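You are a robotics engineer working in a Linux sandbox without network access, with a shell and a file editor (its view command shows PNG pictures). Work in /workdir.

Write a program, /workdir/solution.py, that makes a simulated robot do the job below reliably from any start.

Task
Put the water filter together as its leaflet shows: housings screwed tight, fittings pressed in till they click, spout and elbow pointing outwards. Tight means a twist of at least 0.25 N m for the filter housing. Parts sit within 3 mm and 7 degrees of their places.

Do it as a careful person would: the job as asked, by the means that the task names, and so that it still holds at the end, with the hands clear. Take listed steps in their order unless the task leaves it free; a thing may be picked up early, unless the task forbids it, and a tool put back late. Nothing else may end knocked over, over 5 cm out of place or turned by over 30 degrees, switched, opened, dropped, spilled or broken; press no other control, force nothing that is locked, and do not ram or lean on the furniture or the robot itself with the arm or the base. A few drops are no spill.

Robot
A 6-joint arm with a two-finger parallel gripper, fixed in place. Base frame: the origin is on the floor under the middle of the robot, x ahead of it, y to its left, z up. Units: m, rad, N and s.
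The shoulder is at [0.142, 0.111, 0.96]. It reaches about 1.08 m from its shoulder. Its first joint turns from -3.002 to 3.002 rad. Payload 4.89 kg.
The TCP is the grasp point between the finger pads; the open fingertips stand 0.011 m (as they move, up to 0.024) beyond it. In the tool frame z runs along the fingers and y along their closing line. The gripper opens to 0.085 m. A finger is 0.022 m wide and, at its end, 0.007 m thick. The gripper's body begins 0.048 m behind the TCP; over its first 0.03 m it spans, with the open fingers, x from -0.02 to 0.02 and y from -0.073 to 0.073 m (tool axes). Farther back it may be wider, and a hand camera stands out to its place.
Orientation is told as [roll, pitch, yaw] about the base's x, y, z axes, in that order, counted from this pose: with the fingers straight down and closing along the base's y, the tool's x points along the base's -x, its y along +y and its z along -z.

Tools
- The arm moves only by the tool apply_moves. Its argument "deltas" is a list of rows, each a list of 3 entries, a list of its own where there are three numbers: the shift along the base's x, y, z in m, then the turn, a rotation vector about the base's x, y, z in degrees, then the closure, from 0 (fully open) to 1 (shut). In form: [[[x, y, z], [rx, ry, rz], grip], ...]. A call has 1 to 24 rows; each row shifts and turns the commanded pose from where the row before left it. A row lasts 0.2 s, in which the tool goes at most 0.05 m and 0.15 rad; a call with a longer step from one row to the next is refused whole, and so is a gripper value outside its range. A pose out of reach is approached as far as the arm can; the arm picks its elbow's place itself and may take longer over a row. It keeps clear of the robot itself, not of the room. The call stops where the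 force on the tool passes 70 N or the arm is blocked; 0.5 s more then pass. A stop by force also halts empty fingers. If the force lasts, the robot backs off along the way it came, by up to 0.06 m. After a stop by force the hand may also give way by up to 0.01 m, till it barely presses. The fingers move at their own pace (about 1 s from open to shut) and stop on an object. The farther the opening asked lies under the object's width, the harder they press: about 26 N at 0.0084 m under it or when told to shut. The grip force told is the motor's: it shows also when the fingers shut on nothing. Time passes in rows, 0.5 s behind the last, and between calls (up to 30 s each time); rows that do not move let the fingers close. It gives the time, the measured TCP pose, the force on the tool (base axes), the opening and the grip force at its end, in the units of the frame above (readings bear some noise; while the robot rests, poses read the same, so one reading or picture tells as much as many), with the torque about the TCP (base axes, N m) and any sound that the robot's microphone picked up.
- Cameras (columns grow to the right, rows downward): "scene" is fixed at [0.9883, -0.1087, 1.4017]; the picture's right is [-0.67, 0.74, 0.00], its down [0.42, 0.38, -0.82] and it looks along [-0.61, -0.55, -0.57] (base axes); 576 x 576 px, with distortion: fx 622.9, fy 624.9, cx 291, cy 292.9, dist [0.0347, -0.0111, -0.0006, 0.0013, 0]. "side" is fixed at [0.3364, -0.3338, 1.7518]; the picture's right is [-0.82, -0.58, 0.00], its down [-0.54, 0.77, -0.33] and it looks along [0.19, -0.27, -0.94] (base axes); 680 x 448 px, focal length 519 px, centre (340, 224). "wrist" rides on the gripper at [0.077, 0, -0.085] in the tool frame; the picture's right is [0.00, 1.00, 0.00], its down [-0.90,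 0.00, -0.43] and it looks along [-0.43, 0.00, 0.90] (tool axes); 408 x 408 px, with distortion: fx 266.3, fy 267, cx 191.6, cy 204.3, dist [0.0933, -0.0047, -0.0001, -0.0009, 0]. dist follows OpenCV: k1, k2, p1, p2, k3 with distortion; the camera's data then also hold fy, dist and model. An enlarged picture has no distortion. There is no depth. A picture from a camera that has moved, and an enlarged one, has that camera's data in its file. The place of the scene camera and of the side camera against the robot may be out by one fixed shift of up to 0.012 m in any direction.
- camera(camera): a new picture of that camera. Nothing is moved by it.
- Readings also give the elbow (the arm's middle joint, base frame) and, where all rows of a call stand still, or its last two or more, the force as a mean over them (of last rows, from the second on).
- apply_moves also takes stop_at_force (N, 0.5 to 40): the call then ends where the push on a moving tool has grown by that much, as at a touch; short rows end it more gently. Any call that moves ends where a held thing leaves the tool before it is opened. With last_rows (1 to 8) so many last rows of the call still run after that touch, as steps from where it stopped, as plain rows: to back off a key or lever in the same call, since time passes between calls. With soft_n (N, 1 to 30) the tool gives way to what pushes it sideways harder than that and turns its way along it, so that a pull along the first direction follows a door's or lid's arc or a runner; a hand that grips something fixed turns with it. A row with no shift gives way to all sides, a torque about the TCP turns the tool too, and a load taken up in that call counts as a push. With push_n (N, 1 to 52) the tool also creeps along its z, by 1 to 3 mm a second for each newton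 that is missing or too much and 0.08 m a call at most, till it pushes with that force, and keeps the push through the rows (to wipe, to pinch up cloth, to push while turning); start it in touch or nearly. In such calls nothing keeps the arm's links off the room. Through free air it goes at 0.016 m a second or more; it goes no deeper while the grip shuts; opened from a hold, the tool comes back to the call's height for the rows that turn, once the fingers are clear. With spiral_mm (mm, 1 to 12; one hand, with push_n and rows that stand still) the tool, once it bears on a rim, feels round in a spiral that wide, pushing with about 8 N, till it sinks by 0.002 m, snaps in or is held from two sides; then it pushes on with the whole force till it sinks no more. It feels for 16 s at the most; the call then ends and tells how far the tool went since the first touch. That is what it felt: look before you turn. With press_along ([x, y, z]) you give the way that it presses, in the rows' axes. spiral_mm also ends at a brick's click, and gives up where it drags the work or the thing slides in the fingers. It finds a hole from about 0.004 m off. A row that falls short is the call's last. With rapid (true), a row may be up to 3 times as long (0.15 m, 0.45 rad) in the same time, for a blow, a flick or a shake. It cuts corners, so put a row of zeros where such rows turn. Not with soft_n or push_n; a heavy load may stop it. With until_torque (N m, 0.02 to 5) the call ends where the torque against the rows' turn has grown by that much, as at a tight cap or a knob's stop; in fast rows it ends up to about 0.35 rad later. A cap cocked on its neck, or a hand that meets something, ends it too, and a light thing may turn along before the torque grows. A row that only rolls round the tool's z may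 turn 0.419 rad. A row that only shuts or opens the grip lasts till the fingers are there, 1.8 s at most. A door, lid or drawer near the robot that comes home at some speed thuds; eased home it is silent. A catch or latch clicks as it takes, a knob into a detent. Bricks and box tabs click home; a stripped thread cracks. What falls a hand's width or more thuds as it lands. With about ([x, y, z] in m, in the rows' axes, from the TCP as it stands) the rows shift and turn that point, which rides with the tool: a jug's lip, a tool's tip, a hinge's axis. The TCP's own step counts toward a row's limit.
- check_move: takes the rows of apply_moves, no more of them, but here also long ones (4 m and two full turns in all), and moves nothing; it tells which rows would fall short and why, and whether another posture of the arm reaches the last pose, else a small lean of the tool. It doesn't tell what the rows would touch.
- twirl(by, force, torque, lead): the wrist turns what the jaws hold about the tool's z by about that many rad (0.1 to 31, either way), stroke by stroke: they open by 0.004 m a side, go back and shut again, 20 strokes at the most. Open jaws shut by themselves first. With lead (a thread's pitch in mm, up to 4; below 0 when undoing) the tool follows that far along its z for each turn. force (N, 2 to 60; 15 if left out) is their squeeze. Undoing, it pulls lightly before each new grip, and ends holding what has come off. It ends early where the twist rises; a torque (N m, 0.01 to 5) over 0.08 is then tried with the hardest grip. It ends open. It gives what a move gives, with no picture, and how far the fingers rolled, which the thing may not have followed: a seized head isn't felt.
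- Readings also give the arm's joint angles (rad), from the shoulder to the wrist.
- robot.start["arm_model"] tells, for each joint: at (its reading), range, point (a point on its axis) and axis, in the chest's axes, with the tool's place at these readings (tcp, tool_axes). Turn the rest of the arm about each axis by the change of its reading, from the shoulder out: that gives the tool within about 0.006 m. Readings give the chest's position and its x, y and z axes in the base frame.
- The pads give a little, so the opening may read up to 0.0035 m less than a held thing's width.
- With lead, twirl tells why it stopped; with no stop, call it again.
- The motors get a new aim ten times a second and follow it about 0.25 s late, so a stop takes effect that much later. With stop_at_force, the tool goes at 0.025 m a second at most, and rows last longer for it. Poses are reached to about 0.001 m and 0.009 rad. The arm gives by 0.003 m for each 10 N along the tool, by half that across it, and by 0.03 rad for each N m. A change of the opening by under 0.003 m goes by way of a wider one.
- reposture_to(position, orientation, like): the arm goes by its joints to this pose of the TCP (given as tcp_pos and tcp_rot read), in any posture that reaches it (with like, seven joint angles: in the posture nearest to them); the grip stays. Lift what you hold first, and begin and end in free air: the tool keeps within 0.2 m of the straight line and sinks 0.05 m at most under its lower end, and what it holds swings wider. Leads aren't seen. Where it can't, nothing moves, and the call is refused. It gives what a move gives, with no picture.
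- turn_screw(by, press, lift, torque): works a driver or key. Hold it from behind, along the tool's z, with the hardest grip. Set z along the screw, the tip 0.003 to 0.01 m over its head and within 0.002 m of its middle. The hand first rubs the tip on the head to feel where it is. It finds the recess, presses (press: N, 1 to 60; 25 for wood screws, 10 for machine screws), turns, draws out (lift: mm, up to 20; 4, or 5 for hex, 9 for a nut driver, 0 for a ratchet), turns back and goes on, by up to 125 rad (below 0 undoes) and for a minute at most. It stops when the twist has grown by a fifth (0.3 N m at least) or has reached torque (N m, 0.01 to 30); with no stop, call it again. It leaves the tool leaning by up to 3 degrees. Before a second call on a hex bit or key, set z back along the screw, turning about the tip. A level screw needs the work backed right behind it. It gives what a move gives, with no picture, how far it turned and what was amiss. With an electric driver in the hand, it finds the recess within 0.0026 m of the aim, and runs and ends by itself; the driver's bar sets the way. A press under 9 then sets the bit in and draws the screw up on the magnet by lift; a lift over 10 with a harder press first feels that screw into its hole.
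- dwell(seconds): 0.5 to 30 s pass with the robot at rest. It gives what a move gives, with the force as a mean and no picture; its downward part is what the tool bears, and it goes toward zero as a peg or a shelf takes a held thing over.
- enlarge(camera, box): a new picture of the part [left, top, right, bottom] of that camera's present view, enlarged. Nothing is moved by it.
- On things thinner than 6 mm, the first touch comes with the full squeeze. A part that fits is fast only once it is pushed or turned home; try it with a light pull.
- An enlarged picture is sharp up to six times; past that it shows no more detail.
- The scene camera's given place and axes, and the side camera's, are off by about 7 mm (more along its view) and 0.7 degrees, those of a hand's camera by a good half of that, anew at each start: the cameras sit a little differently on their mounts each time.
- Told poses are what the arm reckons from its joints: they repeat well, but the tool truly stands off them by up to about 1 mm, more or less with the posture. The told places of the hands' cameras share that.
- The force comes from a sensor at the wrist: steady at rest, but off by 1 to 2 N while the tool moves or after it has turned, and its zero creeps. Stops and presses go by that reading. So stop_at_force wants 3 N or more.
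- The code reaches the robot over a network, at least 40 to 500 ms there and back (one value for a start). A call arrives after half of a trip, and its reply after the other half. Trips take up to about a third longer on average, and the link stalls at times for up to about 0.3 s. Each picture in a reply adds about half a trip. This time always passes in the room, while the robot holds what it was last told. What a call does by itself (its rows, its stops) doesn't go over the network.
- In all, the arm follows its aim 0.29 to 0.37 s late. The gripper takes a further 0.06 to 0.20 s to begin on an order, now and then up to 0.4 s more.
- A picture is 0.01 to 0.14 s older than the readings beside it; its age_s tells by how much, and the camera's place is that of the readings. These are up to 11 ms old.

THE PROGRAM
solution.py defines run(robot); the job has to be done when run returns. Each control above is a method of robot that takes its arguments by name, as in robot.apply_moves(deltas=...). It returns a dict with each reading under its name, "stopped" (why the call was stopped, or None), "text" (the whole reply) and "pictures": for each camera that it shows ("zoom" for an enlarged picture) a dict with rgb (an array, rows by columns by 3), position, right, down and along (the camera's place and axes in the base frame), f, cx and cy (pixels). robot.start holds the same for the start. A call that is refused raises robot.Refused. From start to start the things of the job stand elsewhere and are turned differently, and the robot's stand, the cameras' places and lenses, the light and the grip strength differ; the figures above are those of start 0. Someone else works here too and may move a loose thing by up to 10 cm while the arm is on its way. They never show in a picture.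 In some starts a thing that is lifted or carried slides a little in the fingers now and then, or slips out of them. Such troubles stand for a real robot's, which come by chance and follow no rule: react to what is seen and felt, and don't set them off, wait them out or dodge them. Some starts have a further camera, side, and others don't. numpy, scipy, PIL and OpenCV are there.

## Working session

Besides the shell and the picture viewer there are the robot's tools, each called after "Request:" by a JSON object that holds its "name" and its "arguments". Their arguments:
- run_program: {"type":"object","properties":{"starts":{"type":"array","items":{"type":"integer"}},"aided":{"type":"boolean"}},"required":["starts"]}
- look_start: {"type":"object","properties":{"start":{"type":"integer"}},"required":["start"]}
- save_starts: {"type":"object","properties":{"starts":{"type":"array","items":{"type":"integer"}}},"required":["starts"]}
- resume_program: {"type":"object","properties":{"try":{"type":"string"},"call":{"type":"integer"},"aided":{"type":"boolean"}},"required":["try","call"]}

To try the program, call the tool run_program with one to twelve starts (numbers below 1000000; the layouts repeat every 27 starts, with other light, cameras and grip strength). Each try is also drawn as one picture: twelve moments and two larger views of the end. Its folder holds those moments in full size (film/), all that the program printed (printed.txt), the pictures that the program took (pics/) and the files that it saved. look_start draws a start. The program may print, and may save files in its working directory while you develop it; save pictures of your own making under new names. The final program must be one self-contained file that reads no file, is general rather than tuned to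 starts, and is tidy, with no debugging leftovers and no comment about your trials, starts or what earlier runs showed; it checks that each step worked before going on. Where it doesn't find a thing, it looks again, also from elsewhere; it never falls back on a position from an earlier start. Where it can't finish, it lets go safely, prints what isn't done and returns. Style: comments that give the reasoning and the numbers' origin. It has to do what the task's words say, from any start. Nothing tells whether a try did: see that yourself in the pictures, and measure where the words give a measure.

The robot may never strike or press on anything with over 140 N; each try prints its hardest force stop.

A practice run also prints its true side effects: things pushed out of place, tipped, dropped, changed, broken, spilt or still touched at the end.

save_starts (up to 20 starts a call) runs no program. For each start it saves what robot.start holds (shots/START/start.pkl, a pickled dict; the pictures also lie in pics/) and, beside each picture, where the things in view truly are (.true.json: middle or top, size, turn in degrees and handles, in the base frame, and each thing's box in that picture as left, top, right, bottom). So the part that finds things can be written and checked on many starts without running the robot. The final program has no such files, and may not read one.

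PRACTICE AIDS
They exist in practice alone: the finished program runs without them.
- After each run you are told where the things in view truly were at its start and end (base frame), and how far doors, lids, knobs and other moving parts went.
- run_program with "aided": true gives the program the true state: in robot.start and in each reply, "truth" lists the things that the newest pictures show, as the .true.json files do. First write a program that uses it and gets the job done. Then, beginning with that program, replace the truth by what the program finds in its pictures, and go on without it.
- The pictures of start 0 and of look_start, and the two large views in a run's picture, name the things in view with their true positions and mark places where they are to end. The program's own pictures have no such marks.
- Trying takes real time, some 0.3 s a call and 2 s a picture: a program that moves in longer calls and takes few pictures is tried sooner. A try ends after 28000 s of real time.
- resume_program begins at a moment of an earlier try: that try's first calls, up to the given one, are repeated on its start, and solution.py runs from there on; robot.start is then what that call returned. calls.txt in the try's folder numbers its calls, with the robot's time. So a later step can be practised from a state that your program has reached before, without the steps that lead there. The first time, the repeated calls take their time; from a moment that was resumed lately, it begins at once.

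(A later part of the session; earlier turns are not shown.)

View /workdir/m.png

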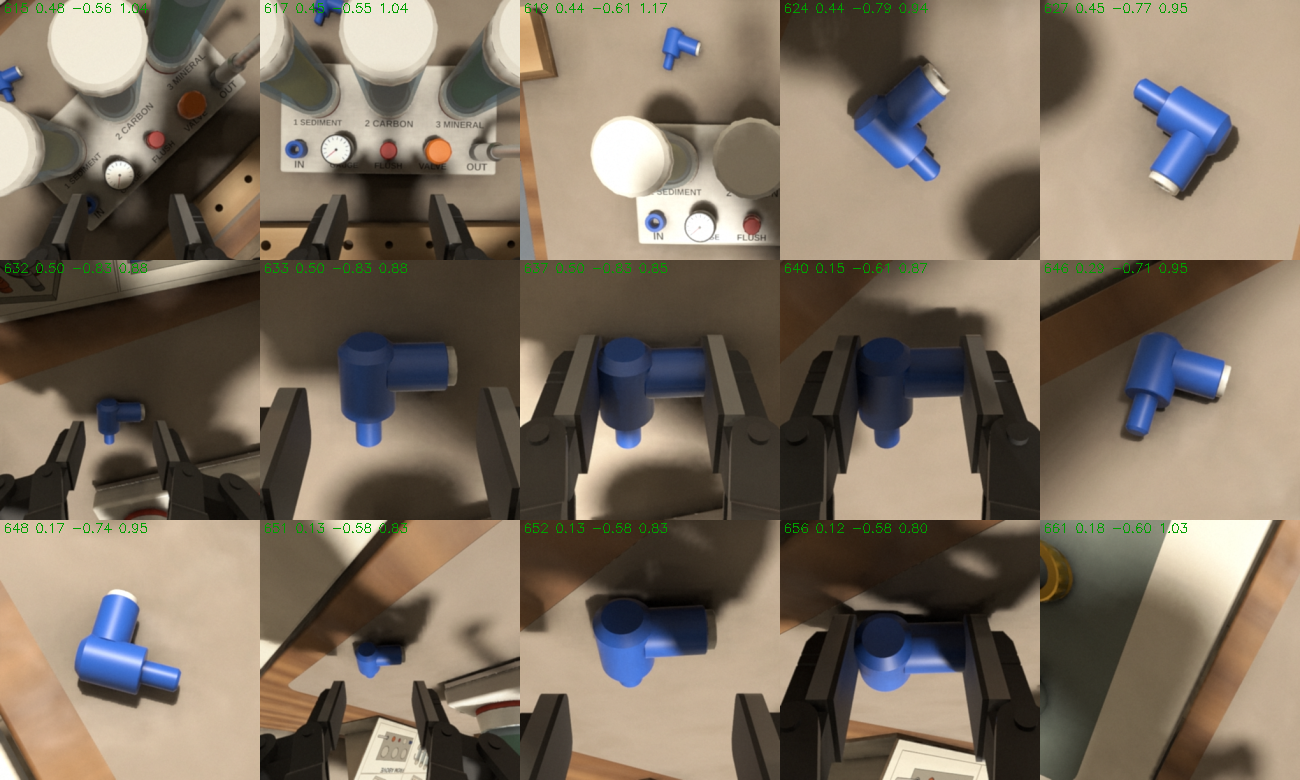

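```bash
cd /workdir/dev; ls; wc -l p*.py; cat build.sh; cat ed.py
```

```text
__pycache__
build.sh
cal0.npy
cal010.pkl
d1.txt
d2.txt
devrun.py
ed.py
fitshape.py
foot.pkl
lg.sh
lib0.py
m1.py
m2.py
m3.py
m4.py
m5.py
main.py
main_old.py
meas.py
p1_parts.py
p2_vision.py
p3_arm.py
p4_a_bench.py
p4_b_plan.py
p4_c_hand.py
p5_job.py
rec.py
scene0.pkl
scene1.pkl
scene10.pkl
scene11.pkl
scene14.pkl
scene15.pkl
scene2.pkl
scene3.pkl
scene5.pkl
scene6.pkl
scene8.pkl
scene9.pkl
scenes.pkl
spout.pkl
t_cal.py
t_calls.py
t_cand.py
t_drop.py
t_foot.py
t_map.py
t_pics.py
t_plan.py
t_pr.py
t_probe.py
t_probe2.py
t_probe3.py
t_probe4.py
t_replay.py
t_scene.py
t_search.py
t_seeds.py
t_show.py
t_sp.py
t_spout.py
t_study.py
t_sum.sh
t_top.py
t_track.py
t_watch.py
t_why.py
tools.py
x.py
   320 p1_parts.py
   510 p2_vision.py
   398 p3_arm.py
   467 p4_a_bench.py
   361 p4_b_plan.py
   280 p4_c_hand.py
   197 p5_job.py
  2533 total
cd /workdir/dev; cat p1_parts.py p2_vision.py p3_arm.py p4_*.py p5_*.py > main.py 2>/dev/null; true
def sub(fn,a,b,n=1):
    s=open(fn).read(); assert s.count(a)==n,(fn,s.count(a),a[:70]); open(fn,'w').write(s.replace(a,b))
def between(fn,a,z,b):
    s=open(fn).read(); assert s.count(a)==1,(fn,s.count(a),a[:70]); i=s.index(a); j=s.index(z,i+len(a)) if z else len(s); open(fn,'w').write(s[:i]+b+s[j:])
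```

```bash
cd /workdir/dev; cat p4_b_plan.py
```

```text
# --------------------------------------------------------------------------
# Planning: how to hold a part so that it can be both taken and set down
# --------------------------------------------------------------------------

# The hand always comes and goes straight down and up, so only the poses at the two
# ends need checking. The arm is true to about 1 mm, and a fitted pose to 1 mm more.
SIDE_GAP, FLOOR_GAP = 2.5 * MM, 1.2 * MM
# The play between each open pad and the part, how far the hand backs out before it rises,
# and the cost of both, when taking a part and when letting go. Only the spout needs the
# later ones: fingers that close aslant on it need a wide play, and its bow overhangs them.
TAKING = ((6 * MM, 0.0, 0.0), (3.5 * MM, 0.0, 0.5), (15 * MM, 0.0, 0.3))
LEAVING = ((3.5 * MM, 0.0, 0.0), (15 * MM, 0.0, 0.3), (3.5 * MM, 55 * MM, 0.6))
LEANS = sorted({sign * lean for sign in (1, -1)
                for lean in (0, 8, 15, 22, 30, 38, 45, 53, 60, 75, 90, 105, 120, 128, 135, 150, 165, 180)})
EASY = 4.0  # a transfer that costs more than this is worth a detour
# The ways in which a part may point in a seat, in degrees. A spout falls the way that its
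# bow points, so in the rack, which is close to the bench's edge, it points at the mat.
ANY_WAY, AIMED, INWARDS = range(0, 360, 15), (0,), range(30, 151, 15)
Hold = namedtuple('Hold', 'grip tool middle family cost')
End = namedtuple('End', 'cost pose play back')
Transfer = namedtuple('Transfer', 'cost hold source target seat')


class Seat:
    """A place for a part, at `offset` in a fixture's frame. The part has to go in
    by `depth` (mm) against up to `force`, and is looked at from the heights `stations`.
    It may be turned by any of the `yaws`."""

    def __init__(self, fixture, offset, depth=0.0, force=LIGHT, stations=(), yaws=ANY_WAY, clicks=False):
        self.fixture, self.offset, self.depth, self.force = fixture, offset, depth * MM, force
        self.yaws, self.clicks, self.filled = yaws, clicks, False
        self.stations = [height * MM for height in (*stations, depth + 18)]

    @property
    def pose(self):
        return self.fixture.pose @ self.offset

    def turns(self):
        """This seat aimed in some of its ways, 45 degrees apart."""
        return [Seat(self.fixture, self.offset @ frame(yaw=yaw * DEG), self.depth / MM, self.force, yaws=AIMED)
                for yaw in self.yaws if yaw % 45 == 0]

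    def poses(self, kind):
        """All the poses that would do for a part."""
        if kind.is_round:
            return likenesses(kind, self.pose)
        return [self.pose @ frame(yaw=yaw * DEG) for yaw in self.yaws]


def likenesses(kind, pose):
    """A pose and its turns about a round part's axis, as far as the fingers, which
    close along the part's y, stay about level."""
    if not kind.is_round:
        return [pose]
    if abs(pose[2, 2]) > 0.95:
        return [pose @ frame(yaw=yaw * DEG) for yaw in ANY_WAY]
    level = heading(pose[2, :2])
    return [pose @ frame(yaw=level), pose @ frame(yaw=level + math.pi)]


def floor_under(kind, pose):
    """The height that the fingertips have to keep above. A stem may be in a hole."""
    return place(pose, kind.points)[:, 2].min() + (kind.stem if stands(pose) else 0.0)


def pinches(kind):
    """Grips across the outermost points of a lying part, from any side. They serve
    to fetch it out from beside a wall, where no finger fits for a proper grip."""
    found = []
    for rest, yaw in itertools.product(kind.lying, range(0, 180, 5)):
        turned = frame(yaw=yaw * DEG) @ rest
        points = place(turned, kind.points) / MM
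        first, second = (points[np.abs(points[:, 1] - end) < 0.3].mean(axis=0)
                         for end in (points[:, 1].min(), points[:, 1].max()))
        along, width, rise = np.abs(second - first)
        # The line between the two points has to lie well within the friction's cone.
        if math.hypot(along, rise) < 0.35 * width and along < 12 and width < 60:
            middle = (*(first + second)[:2] / 2, min(first[2], second[2]))
            axes = inv(turned) @ frame(np.multiply(middle, MM), pitch=90 * DEG)
            found.append(Grip(round(width), -along / 2 - 2, along / 2 + 2, (0,), axes, LIGHT, along + 3.5))
    return found


def stem_view(eye):
    """The cost of watching the spout's stem from a point: infinite where the bow gets in
    between, and growing as the view gets too end-on to tell the collar's edges apart."""
    bow = [(solid, np.eye(4)) for solid in SPOUT.solids[3:]]
    if hidden(eye, np.vstack([circle(25, 0, count=8), circle(10, 45, count=8)]), bow).any():
        return math.inf
    return max(0.0, 1 - norm(eye[:2]) / (75 * MM))


@lru_cache(maxsize=None)
def holds(kind):
    """All ways to hold a part. The tool leans about its closing line, and the middle
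    of the grip lies `aside` of the pads' centre line and `depth` from their tips."""
    found = []
    asides, depths = lattice((0, -4, 4, -7, 7, -9.5, 9.5), (0, 0.7, 1.5, 2.2, 3, 4.5, 6, 8, 11, 15), (0,)).T[:2]
    for number, grip in enumerate([*kind.grips, *pinches(kind)]):
        line = place(grip.axes, np.outer(np.linspace(grip.low, grip.high, 25), UP))
        length, middle, tip = grip.high - grip.low, line.mean(axis=0), fingertip(grip.width)
        spots = np.column_stack([asides, 0 * asides, tip - depths])
        proper = number < len(kind.grips)
        for azimuth, lean in itertools.product(grip.azimuths[:1] if kind.is_round else grip.azimuths,
                                              LEANS if proper else (-105, -90, -75, 75, 90, 105)):
            turned = grip.axes @ frame(yaw=azimuth * DEG, pitch=lean * DEG) @ DOWN
            watched = kind is SPOUT and grip.bears > LIGHT
            view = stem_view(middle + turned[:3, :3] @ CAMERA[:3, 3]) if watched else 0.0
            if view == math.inf:
                continue
            x, _, z = (spots[:, None] + (line - middle) @ turned[:3, :3]).T
            contacts = length * np.mean((np.abs(x) < PAD_HALF) & (z < tip) & (z > tip - PAD_LENGTH), axis=0)
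            # A long line of contact, well inside the pads, keeps a part from tipping or dropping.
            costs = 1.5 * (1 - contacts / length) + 30 * np.abs(asides) + 20 * np.maximum(0, 8 * MM - depths)
            costs += view + (0.3 * number if grip.bears > LIGHT else 1.5)
            for spot, cost in zip(spots[contacts > grip.cover], costs[contacts > grip.cover]):
                tool = shifted(turned, middle - turned[:3, :3] @ spot - turned[:3, 3])
                found.append(Hold(grip, tool, middle, (number, azimuth, lean, spot[0]), cost))
    return found


def headroom(kind, pose, hold):
    """How far the hand has to rise from a part for its fingertips to clear it."""
    tips = place(pose @ hold.tool, [(x, 0, fingertip(hold.grip.width)) for x in (-PAD_HALF, PAD_HALF)])
    return place(pose, kind.points)[:, 2].max() - tips[:, 2].min() + 12 * MM


def passes(kind, pose, hold, play, back):
    """Whether the open hand, `back` from its grip, goes straight up past the part itself.
    Since the part's place is known well, the balls can do without their margin."""
    hand = moved_balls(pose @ hold.tool @ frame(-back * UP), hand_balls(hold.grip.width + 2 * play))
    hand[:, 3] = np.maximum(0, hand[:, 3] - 3 * MM)
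    itself = Obstacles()
    itself.add_thing(Thing(kind, pose))
    return itself.gap(hand) > 1.5 * MM


@lru_cache(maxsize=None)
def hold_table(kind):
    """The holds' tool poses, widths, fingertip lengths and costs as arrays."""
    return [np.array(column) for column in zip(*(
        (hold.tool, hold.grip.width, fingertip(hold.grip.width), hold.cost) for hold in holds(kind)))]


def lean_cost(lean):
    return 0.4 * lean + 0.8 * lean ** 2


def least_lean(kind, poses, most):
    """For each hold, the least lean of the tool among the part's poses at which the
    fingertips stay off the floor; infinite if there is none up to `most`."""
    tools, widths, tips, _ = hold_table(kind)
    least = np.full(len(tools), np.inf)
    for height_row, floor in {(tuple(pose[2].round(4)), round(floor_under(kind, pose), 4)) for pose in poses}:
        x, y, z, height = (np.array(height_row) @ tools).T
        lowest = height + z * tips - np.abs(x) * PAD_HALF - np.abs(y) * (widths / 2 + 7.5 * MM)
        lean = np.arccos(np.clip(-z, -1, 1))
        least = np.where((lowest > floor + FLOOR_GAP) & (lean < most), np.minimum(least, lean), least)
    return least


class Planner:
    """Chooses grasps and places for one thing, as if the things `without` were gone.
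    Its costs are in arbitrary units; 1 is about a lean of 50 degrees, or a neighbour
    that is barely missed."""

    def __init__(self, bench, thing, without=()):
        self.bench, self.arm, self.thing, self.kind = bench, bench.arm, thing, thing.kind
        self.obstacles = bench.obstacles([thing, *without])
        self.ends = {}

    def strain(self, tool, balls, rise):
        """The cost of a tool pose for a hand of these balls; infinite where that pose,
        or the one `rise` above it, cannot be had."""
        linkage = self.arm.linkage
        angles = linkage.allowed(tool)
        if angles is None or linkage.allowed(shifted(tool, rise * UP)) is None:
            return math.inf
        hand, arm = self.arm.body(tool, angles, balls)
        if min(over_table(hand) - FLOOR_GAP + 0.1 * MM, over_table(arm)) < 0:
            return math.inf
        hand[:, 2] += SIDE_GAP - FLOOR_GAP + 0.1 * MM
        gaps = np.minimum(self.obstacles.gaps(hand), self.obstacles.gaps(arm))
        if gaps.min(initial=1) < SIDE_GAP:
            return math.inf
        # A new try should differ from one that went wrong.
        repeats = sum(norm((tool - other)[:2, 3]) < 40 * MM and norm(turn_between(tool, other)) < 20 * DEG
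                      for other in self.bench.mishaps)
        return (lean_cost(tilt(tool @ DOWN)) + np.sum(np.maximum(0, 1 - gaps / (15 * MM)) ** 2)
                + max(0.0, 0.6 - angles[2]) + 0.02 * abs(angles[5]) + 0.8 * repeats)

    def best_end(self, poses, hold, plays, rise=0.0):
        """The easiest End among the part's poses for a hold. The hand must be able to
        rise clear of the part, and at least by `rise`."""
        key = (poses[0].tobytes(), len(poses), id(hold), plays, rise)
        if key not in self.ends:
            rise, best = max(rise, headroom(self.kind, poses[0], hold)), End(math.inf, None, None, None)
            for play, back, extra in plays:
                if (best.cost < extra + lean_cost(tilt(poses[0] @ hold.tool @ DOWN))
                        or self.kind is not SPOUT and play + back > 6 * MM):
                    continue
                costs = [self.strain(pose @ hold.tool, sweep(hold.grip.width, play, back), rise) for pose in poses]
                index = np.argmin(costs)
                if costs[index] + extra < best.cost and passes(self.kind, poses[index], hold, play, back):
                    best = End(costs[index] + extra, poses[index], play, back)
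            self.ends[key] = best
        return self.ends[key]

    def transfer(self, seat, source=None, only=None):
        """The best Transfer of the part (as if at `source`) to a seat, or None. With no
        seat, the part is to stay where it is. `only` picks out the holds to try."""
        kind = self.kind
        sources = likenesses(kind, self.thing.pose if source is None else source)
        targets = seat.poses(kind) if seat else sources
        bounds = (hold_table(kind)[3] + lean_cost(least_lean(kind, sources, 62 * DEG))
                  + lean_cost(least_lean(kind, targets, 78 * DEG)))
        best, tried = Transfer(math.inf, None, None, None, seat), Counter()
        for index in np.argsort(bounds):
            hold = holds(kind)[index]
            if bounds[index] >= best.cost:
                break
            too_weak = hold.grip.bears < (seat.force if seat else math.inf)
            if tried[hold.family] == 2 or too_weak or only and not only(hold):
                continue
            tried[hold.family] += 1
            start = end = self.best_end(sources, hold, TAKING)
            cost = hold.cost + start.cost
            if seat and cost < best.cost:
                end = self.best_end(targets, hold, LEAVING, seat.stations[0])
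                cost += end.cost
            if cost < best.cost:
                best = Transfer(cost, hold, start, end, seat)
        return best if best.hold else None

    def free_spots(self):
        """Two roomy spots on the mat within easy reach, in the rack's frame."""
        ranked = []
        for spot in lattice(range(-250, 251, 20), range(50, 331, 20), (0,)):
            there = place(self.bench.rack.pose, spot)
            room = self.obstacles.gap(np.array([[*there, self.kind.radius + 10 * MM]]))
            reach = norm((there - self.arm.linkage.shoulder)[:2])
            if room > -5 * MM:
                way = norm((there - self.thing.centre)[:2])
                ranked.append((0.5 * way - 10 * room + 3 * max(0.0, reach - 0.7, 0.5 - reach), *spot))
        spots = []
        for _, *spot in sorted(ranked):
            if len(spots) < 2 and all(norm(np.subtract(spot, other)) > 120 * MM for other in spots):
                spots.append(spot)
        return spots

    @cached_property
    def perches(self):
        """Seats where the part can stand upright for a while. The rack has holes for the
        parts with a stem, and the spout has its block."""
        bench, kind = self.bench, self.kind
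        if not kind.stem:
            return [Seat(bench.rack, frame(spot)) for spot in self.free_spots()]
        sink = kind.stem / MM
        seats = [Seat(bench.rack, at_mm(x, 0, RACK_TOP - sink), sink, 6, yaws=INWARDS if kind is SPOUT else ANY_WAY)
                 for x in (WIDE_HOLES if kind is BUNG else NARROW_HOLES)]
        if kind is SPOUT and bench.block.pose is not None:
            seats.append(Seat(bench.block, at_mm(0, 0, BLOCK_TOP - sink), sink, 6))
        obstacles = bench.obstacles([self.thing, bench.rack, bench.block])
        return [seat for seat in seats if obstacles.gap(np.array([[*seat.pose[:3, 3], 30 * MM]])) > 0]

    def beds(self, rests):
        """Seats on the mat for the part in any of these rests, turned eight ways."""
        return [Seat(self.bench.rack, frame(spot, yaw * DEG) @ rest, yaws=AIMED)
                for spot in self.free_spots() for rest in rests for yaw in range(0, 360, 45)]

    def options(self, seats, source=None):
        """The Transfers to these seats, best first. The spout's own block holds it best."""
        return sorted(filter(None, (self.transfer(seat, source) for seat in seats)),
                      key=lambda move: (move.seat.fixture.kind is not BLOCK, move.cost))

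    def upright_way(self, seat, source=None):
        """(cost, first Transfer) of the part's way to its seat: straight there if that
        is easy, else by way of a stand for a new grip."""
        direct = self.transfer(seat, source)
        best = (direct.cost, direct) if direct else (math.inf, None)
        if best[0] > EASY:
            # The turn in which a part is easiest to stand there may not suit the next grip.
            turned = [] if self.kind.is_round else [turn for perch in self.perches for turn in perch.turns()]
            for seats in (self.perches, turned):
                for detour in self.options(seats, source):
                    onward = self.transfer(seat, detour.target.pose)
                    if onward:
                        return min(best, (detour.cost + onward.cost, detour), key=lambda way: way[0])
        return best

    def towards(self, seat):
        """The next Transfer on the part's way to its seat, or None. A part that cannot
        be stood up from where it lies is first laid out in the open. One that stands on
        its head is let go at 112 degrees: it falls back only from beyond 124."""
        move = self.upright_way(seat)[1]
        if move:
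            return move
        ways = []
        for detour in self.options(self.beds(self.kind.lying)):
            ways.append((detour.cost + self.upright_way(seat, detour.target.pose)[0], detour))
            if ways[-1][0] < detour.cost + EASY:
                break
        cost, move = min(ways, key=lambda way: way[0], default=(math.inf, None))
        if cost < math.inf:
            return move
        if tilt(self.thing.pose) > 150 * DEG:
            return next(iter(self.options(self.beds([self.kind.resting(112, 0)]))), None)
        return None

    def asides(self):
        """Transfers that get the part out of the way, best first. The spout may stay in
        its hole, with its bow turned elsewhere."""
        seats, pose = [], self.thing.pose
        for seat in self.perches:
            if norm((seat.pose - pose)[:2, 3]) > 10 * MM:
                seats.append(seat)
            elif self.kind is SPOUT:
                seats += [turn for turn in seat.turns() if norm(turn_between(turn.pose, pose)) > 30 * DEG]
        return self.options(seats) or self.options(self.beds(self.kind.rests))

    def shove(self):
        """(tool pose, shift) to push a low, lying part with the shut fingertips to where it has
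        more room or is easier to reach, or at least along its wall, which turns it. None if
        there is no such way."""
        def room(shift):
            return self.obstacles.gap(moved_balls(shifted(pose, shift), self.kind.balls))

        def ease(shift):
            return room(shift) - max(0.8, norm((self.thing.centre + shift - self.arm.linkage.shoulder)[:2]))

        def behind(tool, ahead):
            while itself.gap(moved_balls(tool, hand)) < SIDE_GAP:
                tool = shifted(tool, -2 * MM * ahead)
            return tool

        pose, (low, high), hand, itself = self.thing.pose, self.thing.heights, hand_balls(0), Obstacles()
        if high - low > 60 * MM or self.kind.stem and stands(pose):
            return None
        itself.add_thing(self.thing)
        least = min(room(np.zeros(3)), 3 * MM) - 1 * MM
        shifts = [far * way for way in circle(1, 0, count=24) @ self.bench.rack.pose[:3, :3].T
                  for far in (20, 35, 80, 150) if all(room(part * way) > least for part in range(5, far + 1, 5))]
        for shift in sorted(shifts, key=lambda shift: 0.1 * norm(shift) - ease(shift)):
            # A pushed part soon swerves, so a long way is gone in strokes, with a look between.
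            ahead, ways = unit(shift), []
            stroke = (min(norm(shift), 35 * MM) + 4 * MM) * ahead
            for yaw, pitch, aside in itertools.product(range(0, 360, 45), (0, 25, -25, 45, -45), (0, 8, -8)):
                spot = self.thing.centre + aside * MM * np.cross(UP, ahead)
                tool = frame(spot, heading(ahead) + yaw * DEG, pitch * DEG) @ DOWN @ frame(-fingertip(0) * UP)
                # The tips stay under the part's middle, so that they do not ride up on it.
                lowest = TABLE + over_table(moved_balls(tool, hand))
                tool = behind(shifted(tool, (0.7 * low + 0.3 * high - lowest) * UP), ahead)
                cost = sum(self.strain(shifted(tool, part * stroke), hand, high - low + 12 * MM)
                           for part in (0, 0.5, 1))
                ways.append((cost + 0.1 * abs(aside), len(ways), tool))
            cost, _, tool = min(ways)
            if cost < math.inf:
                return tool, stroke
        return None
```

```bash
cd /workdir/dev; cat p4_c_hand.py p5_job.py
```

```text
# --------------------------------------------------------------------------
# Handling: taking a part, watching it in the fingers and setting it in
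# --------------------------------------------------------------------------

SQUEEZE = 10 * MM  # the grip is at its hardest from 8.4 mm under a part's width on
WHOLE = 1.0  # a span that gives the hand camera's whole view
# Where to try next when a part has come down on the rim, as (level, closing line) in mm.
# Chamfers catch about 1.4 mm. The fingers centre a part on their closing line, while
# across it lies the camera's line of sight, along which a fit is weakest.
DIPS = ((0, 0), (1.6, 0), (-1.6, 0), (3.2, 0), (-3.2, 0), (0.8, 1.6), (-0.8, -1.6),
        (-1.6, 1.6), (1.6, -1.6), (4.8, 0), (-4.8, 0))
TIGHT = 0.4  # N m; 0.25 is asked for, and the wrist's reading is not exact
# Freedom of a part along (level, closing line, up): as the fingers shut on it
# while it rests, and later, when it can only slide down or swing between the pads.
SETTLING = (1.5 * MM, 0.5 * MM, FIXED, 0.5 * DEG, 0.5 * DEG, 2 * DEG)
SLIDING = (0.3 * MM, 0.2 * MM, 6 * MM, 0.3 * DEG, 6 * DEG, 3 * DEG)
SWINGING = (0.3 * MM, 0.2 * MM, 0.5 * MM, 0.7 * DEG, 2 * DEG, 0.5 * DEG)


class Handler:
    """Carries out one Transfer at a time."""

    def __init__(self, bench):
        self.bench, self.arm = bench, bench.arm
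        self.move = None
        self.aim = bench.arm.pose  # the tool's pose at the end of the move that is under way
        self.taken_at = None  # the tool's pose when the fingers shut
        self.in_hand = None  # the held part's pose in the tool frame
        self.first_fit = None

    @property
    def kind(self):
        return self.bench.held.kind

    def load(self):
        return np.vstack([hand_balls(self.arm.opening), moved_balls(self.in_hand, self.kind.balls)])

    def has_part(self):
        """Empty fingers shut by the whole SQUEEZE."""
        return self.arm.opening > self.move.hold.grip.width - 0.7 * SQUEEZE

    def fits(self, tool, end):
        """Whether the hand can be at a tool pose at all and open there, with no margin."""
        angles = self.arm.linkage.joints(tool)
        if angles is None:
            return False
        balls = np.vstack(self.arm.body(tool, angles, sweep(self.move.hold.grip.width, end.play)))
        return min(over_table(balls), self.bench.obstacles().gap(balls)) > -0.5 * MM

    def check_grip(self):
        if not self.has_part():
            raise Trouble('the fingers are empty')

    def look_in_hand(self):
        centre = place(self.arm.pose @ self.in_hand, self.kind.centre)
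        return self.arm.picture(centre, 2.4 * self.kind.radius + 30 * MM)

    def pad_axes(self):
        """The level direction between the pads, their closing line, and up between them."""
        closing = self.arm.pose[:3, 1]
        level = unit(np.cross(closing, UP))
        return np.column_stack([level, closing, np.cross(level, closing)])

    def fit_in_hand(self, view, in_hand, sigma, others=()):
        """The held part's pose in the tool frame, fitted to a view."""
        tool = self.arm.pose
        return inv(tool) @ refine([view], self.kind, tool @ in_hand, sigma, others, (8, 5, 3, 2),
                                  self.pad_axes(), self.move.hold.middle)

    def take(self, thing, move):
        """Come down on a part, after a last look at it from right above, and grip it."""
        arm, bench, kind, hold = self.arm, self.bench, thing.kind, move.hold
        thing.pose, self.aim = move.source.pose, move.source.pose @ hold.tool
        arm.fingers(hold.grip.width + 2 * move.source.play)
        above = headroom(kind, thing.pose, hold) * UP
        bench.go(shifted(thing.pose @ hold.tool, above))
        moved = bench.check([arm.picture(thing.centre, WHOLE)])
        if moved:
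            raise Trouble(f'a {moved[0].kind.name} seems to have moved')
        view, others = arm.picture(thing.centre, 2.4 * kind.radius + 30 * MM), bench.cover(thing.centre, [thing])
        pose = refine([view], kind, thing.pose, (2 * MM, 2 * MM, FIXED, FIXED, FIXED, 2 * DEG), others,
                      (10, 6, 3, 2), pivot=hold.middle)
        if edge_match(view, kind, pose, others)[0] < GONE:
            raise Trouble('it does not show under the hand')
        thing.pose, tool = pose, pose @ hold.tool
        arm.move(shifted(tool, above))
        if arm.feel(tool, 5) and arm.pose[2, 3] > tool[2, 3] + 1.5 * MM:
            arm.move(shifted(tool, above))
            raise Trouble('the hand met something on its way down')
        arm.fingers(hold.grip.width - SQUEEZE)
        bench.held, self.move, self.taken_at, self.in_hand = thing, move, arm.pose, inv(hold.tool)
        self.check_grip()
        view = self.look_in_hand()
        # The fingers centre the part on their closing line; otherwise it stays where it was.
        in_hand = inv(arm.pose) @ thing.pose
        in_hand[1, 3] -= place(in_hand, hold.middle)[1]
        self.in_hand = self.fit_in_hand(view, in_hand, SETTLING, others)
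        self.first_fit = self.fit_in_hand(view, self.in_hand, SLIDING, others)

    def watch(self):
        """Note how the part has slid: down as the hand is turned now, or as it was when
        it took the part. Only the change since the first fit counts, so that errors of
        the part's model cancel. It has to better the match by 0.06, which is more than a
        change of light does. Paint is left out, since it fails in the hand's shadow."""
        def score(in_hand):
            return edge_match(view, self.kind, self.arm.pose @ in_hand)[0]

        self.check_grip()
        view, now, then = self.look_in_hand(), -self.arm.pose[2, :3], -self.taken_at[2, :3]
        sight = unit(place(self.in_hand, self.kind.centre) - CAMERA[:3, 3])
        # A slide along the line of sight does not show, so it is left to the DIPS.
        downs = [now] + [down for down in (unit(now + then), then) if down @ now < 0.97 and down @ sight < 0.9]
        fit = max((self.fit_in_hand(view, shifted(self.first_fit, drop * MM * down), SLIDING)
                   for down in downs for drop in (0, 1.5, 3, 5, 7, 10, 14)), key=score)
        unmoved = max(score(self.first_fit), score(self.in_hand)) + 0.06
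        if max(score(fit), unmoved) < GONE:
            raise Trouble('it does not show in the fingers')
        if score(fit) > unmoved:
            self.in_hand, self.first_fit = fit @ inv(self.first_fit) @ self.in_hand, fit

    def watch_foot(self, view):
        """Fit the foot of a spout that is held high up, where half a degree of swing is enough to
        miss the hole. A slide shows only in the collar's size, so each one is tried in turn."""
        def fitted(seed):
            tube = [(solid, seed) for solid in SPOUT.solids[2:]]
            fit = refine([view], SPOUT_FOOT, seed, SWINGING, tube, (5, 3, 2), self.pad_axes(), middle)
            return edge_match(view, SPOUT_FOOT, fit, tube)[0] + 0.06 * (seed is pose), fit

        pose, middle = self.arm.pose @ self.in_hand, self.move.hold.middle
        seeds = [shifted(pose, drop * MM * UP) for drop in range(-15, 16, 3)]
        seeds = [swung(seed, middle, SPOUT_FOOT.centre, (slide(view, SPOUT_FOOT, seed, 12 * MM)[1] - seed)[:3, 3])
                 for seed in seeds]
        score, fit = max(map(fitted, [pose] + seeds), key=lambda entry: entry[0])
        if score < FOUND:
            raise Trouble('its foot does not show where it should')
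        self.in_hand = inv(self.arm.pose) @ fit

    def sight(self, view, seat):
        """The shift with which a view shows a seat. It holds the arm's own error at this
        posture, which is the same for the part in the hand."""
        fixture, spot = seat.fixture, seat.offset[:3, 3]
        others = self.bench.cover(seat.pose[:3, 3], [fixture])
        if self.bench.held:
            others += posed([Thing(self.kind, self.arm.pose @ self.in_hand)])
        pose = refine([view], fixture.kind, fixture.pose, (1.5 * MM, 1.5 * MM, FIXED, FIXED, FIXED, 0.1 * DEG),
                      others, (8, 5, 3, 2), pivot=spot)
        return place(pose, spot) - place(fixture.pose, spot)

    def line_up(self, height, dip=(0, 0)):
        """Look at the part and at its seat, and bring it over the seat at a height.
        Returns the tool's pose with the part home."""
        arm, seat, target = self.arm, self.move.seat, self.move.target.pose
        self.watch()
        if seat.depth:
            view = arm.picture(seat.pose[:3, 3], 0.13)
            if self.kind is SPOUT and self.move.hold.middle[2] > 0.12:
                self.watch_foot(view)
            target = shifted(target, self.sight(view, seat) + self.pad_axes()[:, :2] @ dip * MM * (1, 1, 0))
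        home = target @ inv(self.in_hand)
        if not self.fits(home, self.move.target):
            raise Trouble('it has slid too far in the fingers')
        if arm.feel(shifted(home, height * UP), 6, 4 * MM):
            raise Trouble('it met something over its seat')
        return home

    def bring(self):
        """Lift the part gently, since its stem may be in a hole, and take it to its seat."""
        arm, move = self.arm, self.move
        out = move.source.pose[:3, 2] if stands(move.source.pose) else UP
        arm.move(shifted(arm.pose, (self.kind.stem + 5 * MM) * out), 5 * MM)
        self.check_grip()
        self.aim = move.target.pose @ move.hold.tool
        first, *later = move.seat.stations
        self.bench.go(shifted(move.target.pose, first * UP) @ inv(self.in_hand), self.load())
        for height in later:
            if arm.feel(shifted(self.line_up(first), height * UP), 5, 4 * MM):
                raise Trouble('it met something over its seat')

    def set_in(self):
        """Lower the part by feel until it is home in its seat. A harder push is kept for a
        part that is past the chamfers, which are 2.4 mm deep together, since on the rim it
        would flip out of the fingers."""
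        arm, seat = self.arm, self.move.seat
        rim = seat.depth
        for dip in DIPS:
            home = self.line_up(seat.depth + 4 * MM, dip)
            arm.heard = ''
            left = self.press(home, seat.force)
            rim = min(max(rim, left), seat.depth + 1 * MM)
            if 'snap' not in arm.heard and 0.5 * seat.depth < left < rim - 2.4 * MM:
                left = self.press(home, seat.force + 4)
            is_in = left < max(0.5 * seat.depth, 3 * MM)
            if 'snap' not in arm.heard and is_in and (seat.clicks or seat.force > 6 and left > 1 * MM):
                self.press(home, 18)
            if 'snap' in arm.heard or is_in and not seat.clicks:
                return
            arm.move(shifted(home, seat.stations[-1] * UP), 5 * MM)
        raise Trouble('it does not go into its seat')

    def press(self, home, force):
        """Go down to a touch, and return how far from home that is. The aim lies deeper,
        since the arm gives by 0.3 mm for each newton and a slide may have been misjudged."""
        touched = self.arm.feel(shifted(home, -(13 + 0.3 * force) * MM * UP), force, 1.5 * MM)
        if 'snap' not in self.arm.heard:
            self.check_grip()
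            if not touched:
                raise Trouble('it met nothing where its seat should be')
        return self.arm.pose[2, 3] - home[2, 3]

    def let_go(self, end):
        """Open the fingers and rise clear of the part, which rests at that End now."""
        arm, thing, hold = self.arm, self.bench.held, self.move.hold
        self.bench.held, thing.pose = None, end.pose
        arm.fingers(max(arm.opening, hold.grip.width + 2 * end.play))
        rise = headroom(thing.kind, arm.pose @ self.in_hand, hold)
        if end.back:
            arm.move(arm.pose @ frame(-end.back * UP), 10 * MM)
        arm.move(shifted(arm.pose, rise * UP), 10 * MM)

    def origin(self):
        """The seat from which the held part was taken; its stem may have been in a hole."""
        bench, pose = self.bench, self.move.source.pose
        block = bench.block
        fixture = block if block.pose is not None and norm((block.pose - pose)[:2, 3]) < 10 * MM else bench.rack
        sunk = stands(pose) and pose[2, 3] > TABLE + 3 * MM
        return Seat(fixture, inv(fixture.pose) @ pose, sunk * self.kind.stem / MM)

    def give_back(self):
        """After trouble: put a held part back where it was taken, or note that it is gone."""
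        arm, bench, thing = self.arm, self.bench, self.bench.held
        if thing is None:
            return
        try:
            self.check_grip()
            self.move = self.move._replace(target=self.move.source, seat=self.origin())
            self.bring()
            self.set_in()
        except Trouble:
            if self.has_part():  # however it sits in the fingers, the hand itself fits there
                bench.go(shifted(self.taken_at, (self.kind.stem + 20 * MM) * UP), self.load())
                arm.feel(shifted(self.taken_at, -3 * MM * UP), 5)
        if self.has_part():
            self.let_go(self.move.source)
        else:
            bench.held, thing.pose, thing.was_at = None, None, place(arm.pose @ self.in_hand, thing.kind.centre)
            arm.fingers(self.move.hold.grip.width + 2 * self.move.source.play)

    def shove(self, thing, tool, stroke):
        """Push a part along the bench with the shut fingertips, and stop if it jams."""
        arm = self.arm
        above, self.aim = (thing.heights[1] - TABLE + 12 * MM) * UP, tool
        arm.fingers(0)
        self.bench.go(shifted(tool, above))
        if not arm.feel(tool, 5):
            arm.feel(shifted(tool, stroke), 6)
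            thing.pose = shifted(thing.pose, (arm.pose - tool)[:3, 3] * (1, 1, 0))
            arm.move(shifted(arm.pose, -2 * MM * unit(stroke)))
        arm.move(shifted(arm.pose, above), 10 * MM)

    def twirl(self, by, torque):
        """Turn the held housing on its thread. Returns how far, and whether the twist stopped it."""
        arm = self.arm
        stopped = arm.take(arm.robot.twirl(by=by, force=25, torque=torque, lead=math.copysign(PITCH, by)))
        arm.pose = arm.measured()
        arm.set_opening(arm.opening)
        return abs(arm.reply.get('fingers rolled', 0)), 'torque asked for' in str(stopped)

    def screw(self):
        """Screw the held housing down. One that binds long before the end of its thread
        is cocked; it is undone again, so that it can be lifted off for a new try."""
        full = 2 * math.pi * THREAD / PITCH
        rolled, tight = self.twirl(1.8 * full, TIGHT)
        if not tight or rolled < 0.7 * full:
            self.twirl(-min(rolled, full) - 2, 2 * TIGHT)
            self.let_go(self.move.target)
            raise Trouble(f'it did not get tight as it should, after {rolled:.1f} rad')
        end = self.move.target
        self.move = self.move._replace(target=end._replace(pose=shifted(end.pose, -THREAD * MM * UP)))


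# --------------------------------------------------------------------------
# The job
# --------------------------------------------------------------------------

ATTEMPTS, PATIENCE = 16, 4  # moves and retries for one part, and repeats of one trouble


def steps(bench):
    """(kind, seat) of all parts in the order of the leaflet."""
    base = bench.base
    for x, y in NECKS.values():
        yield SEAL, Seat(base, at_mm(x, y, PLATE_TOP), NECK_TOP - PLATE_TOP, 4)
    for paint, (x, y) in NECKS.items():
        yield CARTRIDGES[paint], Seat(base, at_mm(x, y, NECK_TOP), SPIGOT_TOP - NECK_TOP, 6)
    for paint in NECKS:
        cartridge = bench.things[LOOSE.index(CARTRIDGES[paint])]
        yield BUNG, Seat(cartridge, at_mm(0, 0, CARTRIDGE_TOP - BUNG_STEM), BUNG_STEM, 8)
    # A housing is first lined up over the bung, and is set down on the start of its thread.
    start = HOUSING_FOOT + THREAD
    for x, y in NECKS.values():
        yield HOUSING, Seat(base, at_mm(x, y, start), NECK_TOP - start, 4, (133,))
    # The spout's port is at the base's +x end and the elbow's at its -x end.
    for kind, paint, yaw in ((METER, 'black', None), (STOPPER, 'red', None), (VALVE, 'orange', None),
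                             (SPOUT, 'steel', 0.0), (ELBOW, 'blue', math.pi)):
        yield kind, Seat(base, at_mm(*PORTS[paint], PORT_TOP - STEM, yaw or 0.0), STEM, 10,
                         yaws=ANY_WAY if yaw is None else AIMED, clicks=True)


def is_upright(hold):
    """Whether the tool's z lies on the part's axis, as it must for screwing."""
    return hold.family[2:] == (0, 0)


class Job:
    def __init__(self, robot):
        self.robot, self.arm = robot, Arm(robot)
        self.bench = Bench(self.arm)
        self.handler = Handler(self.bench)

    def choose(self, kind, seat):
        """The loose part of a kind that is easiest to bring to a seat."""
        def cost(thing):
            move = Planner(self.bench, thing).transfer(seat)
            return (move.cost if move else 10) + 5 * len(self.bench.on_top(thing, thing.pose))

        things = [thing for thing in self.bench.loose() if thing.kind is kind]
        if not things:
            raise Missing('it is nowhere to be seen')
        return min(things, key=cost) if len(things) > 1 else things[0]

    def blocker(self, thing, seat):
        """A loose part that lies on the thing or on its seat, or None."""
        return next(iter(self.bench.on_top(thing, thing.pose) + self.bench.on_top(thing, seat.pose)), None)

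    def make_way(self, thing, wish, spots, depth=2):
        """Put aside a loose part near the spots without which `wish(planner)` would find a
        move for the thing, or else push the thing out into the open. False if neither works."""
        bench = self.bench
        near = [other for spot in spots for other in bench.neighbours(thing, spot)] if depth else []
        count = next((count for count in range(len(near)) if wish(Planner(bench, thing, near[:count + 1]))), None)
        if count is not None and self.put_aside(
                near[count], lambda: wish(Planner(bench, thing, near[:count])), depth - 1):
            return True
        push = Planner(bench, thing).shove()
        if push:
            self.handler.shove(thing, *push)
        return push is not None

    def carry_out(self, thing, move):
        handler = self.handler
        handler.take(thing, move)
        handler.bring()
        handler.set_in()

    def put_aside(self, thing, is_clear, depth=1):
        """Move a part away, if possible to where `is_clear()` comes true. False if it cannot be moved."""
        def helps(move):
            now, thing.pose = thing.pose, move.target.pose
            clear = is_clear()
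            thing.pose = now
            return clear

        self.bench.confirm(thing)
        moves = Planner(self.bench, thing).asides()
        if not moves:
            return self.make_way(thing, Planner.asides, [thing.centre], depth)
        move = next(filter(helps, moves), moves[0])
        self.carry_out(thing, move)
        self.handler.let_go(move.target)
        return True

    def screw_down(self, thing, seat):
        """Tighten a housing that stands on its thread, with a new grip if it was held aslant."""
        if not is_upright(self.handler.move.hold):
            self.handler.let_go(self.handler.move.target)
            move = Planner(self.bench, thing).transfer(None, only=is_upright)
            if move is None:
                raise Trouble('the hand does not reach straight over it')
            self.handler.take(thing, move._replace(seat=seat))
        self.handler.screw()

    def inspect(self, thing, seat):
        """Look from aslant whether a part sits in its seat as it should. The task allows
        3 mm and 7 degrees; a part of that is left for the error of the look."""
        bench, kind, views = self.bench, thing.kind, []
        for _ in range(3):
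            view = bench.look(thing.centre, 0.19 + kind.radius, 2.4 * kind.radius + 70 * MM, 40 * DEG, views, thing)
            views.append(view)
            home, others = shifted(thing.pose, self.handler.sight(view, seat)), bench.cover(thing.centre, [thing])
            fits = [refine([view], kind, shifted(home, rise * MM * UP), SEATED, others, pivot=(0, 0, 0))
                    for rise in range(0, 21, 2)]
            score, fit = max(((match(view, kind, fit, others)[0], fit) for fit in fits), key=lambda entry: entry[0])
            turn = tilt(fit) if kind.is_round else norm(turn_between(home, fit))
            if score > FOUND and abs(fit[2, 3] - home[2, 3]) < 2.2 * MM and turn < 5 * DEG:
                return
        raise Trouble('it does not seem to sit right')

    def advance(self, kind, seat):
        """Make one move towards getting a part of a kind into a seat."""
        def wish(planner):
            return planner.towards(seat)

        bench = self.bench
        thing = self.choose(kind, seat)
        bench.confirm(thing)
        other = self.blocker(thing, seat)
        if other and self.put_aside(other, lambda: not self.blocker(thing, seat) and wish(Planner(bench, thing))):
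            return
        # What cannot be taken off a part slides off as that is lifted; a seat has to be free.
        if bench.on_top(thing, seat.pose):
            raise Trouble('something lies on its seat')
        move = wish(Planner(bench, thing))
        if move is None:
            if not self.make_way(thing, wish, [thing.centre, seat.pose[:3, 3]]):
                raise Trouble('found no way to take it')
            return
        self.carry_out(thing, move)
        if move.seat is not seat:
            self.handler.let_go(move.target)
            return
        if kind is HOUSING:
            self.screw_down(thing, seat)
        # What has clicked or is tight stays in, whatever the look shows: a pull would lift the base.
        thing.mounted = seat.filled = seat.clicks or kind is HOUSING
        self.handler.let_go(self.handler.move.target)
        if kind is HOUSING:
            bench.follow_base()
        self.inspect(thing, seat)
        thing.mounted = seat.filled = True

    def mount(self, kind, seat):
        """Get a part into a seat, starting afresh after any trouble; True if it is in."""
        troubles, upset, self.bench.mishaps = Counter(), False, []
        for _ in range(ATTEMPTS):
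            try:
                self.handler.give_back()
                self.bench.recover(kind)
                if upset:
                    self.bench.follow_base()
                upset = False
                self.advance(kind, seat)
            except (Trouble, self.robot.Refused) as trouble:
                print(f'{kind.name}: {trouble}')
                troubles[str(trouble)] += 2 if isinstance(trouble, Missing) else 1
                self.bench.mishaps.append(self.handler.aim)
                upset = True
            if seat.filled or max(troubles.values(), default=0) >= PATIENCE:
                break
        return seat.filled

    def stand_clear(self):
        """End with the hand empty, open and well above the filter."""
        self.handler.give_back()
        self.bench.look(self.bench.base.centre, 0.42)
        self.arm.fingers(FULL_OPEN)

    def persist(self, action):
        """Do something, again if there is trouble; True if it was done."""
        for _ in range(PATIENCE):
            try:
                action()
                return True
            except (Trouble, self.robot.Refused) as trouble:
                print(trouble)
        return False


def run(robot):
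    job = Job(robot)
    to_do = list(steps(job.bench))
    if job.persist(job.bench.explore):
        while to_do and job.mount(*to_do[0]):
            to_do.pop(0)
        job.persist(job.stand_clear)
    print('Not done: ' + ', '.join(kind.name for kind, _ in to_do) if to_do else 'The filter is assembled.')
```

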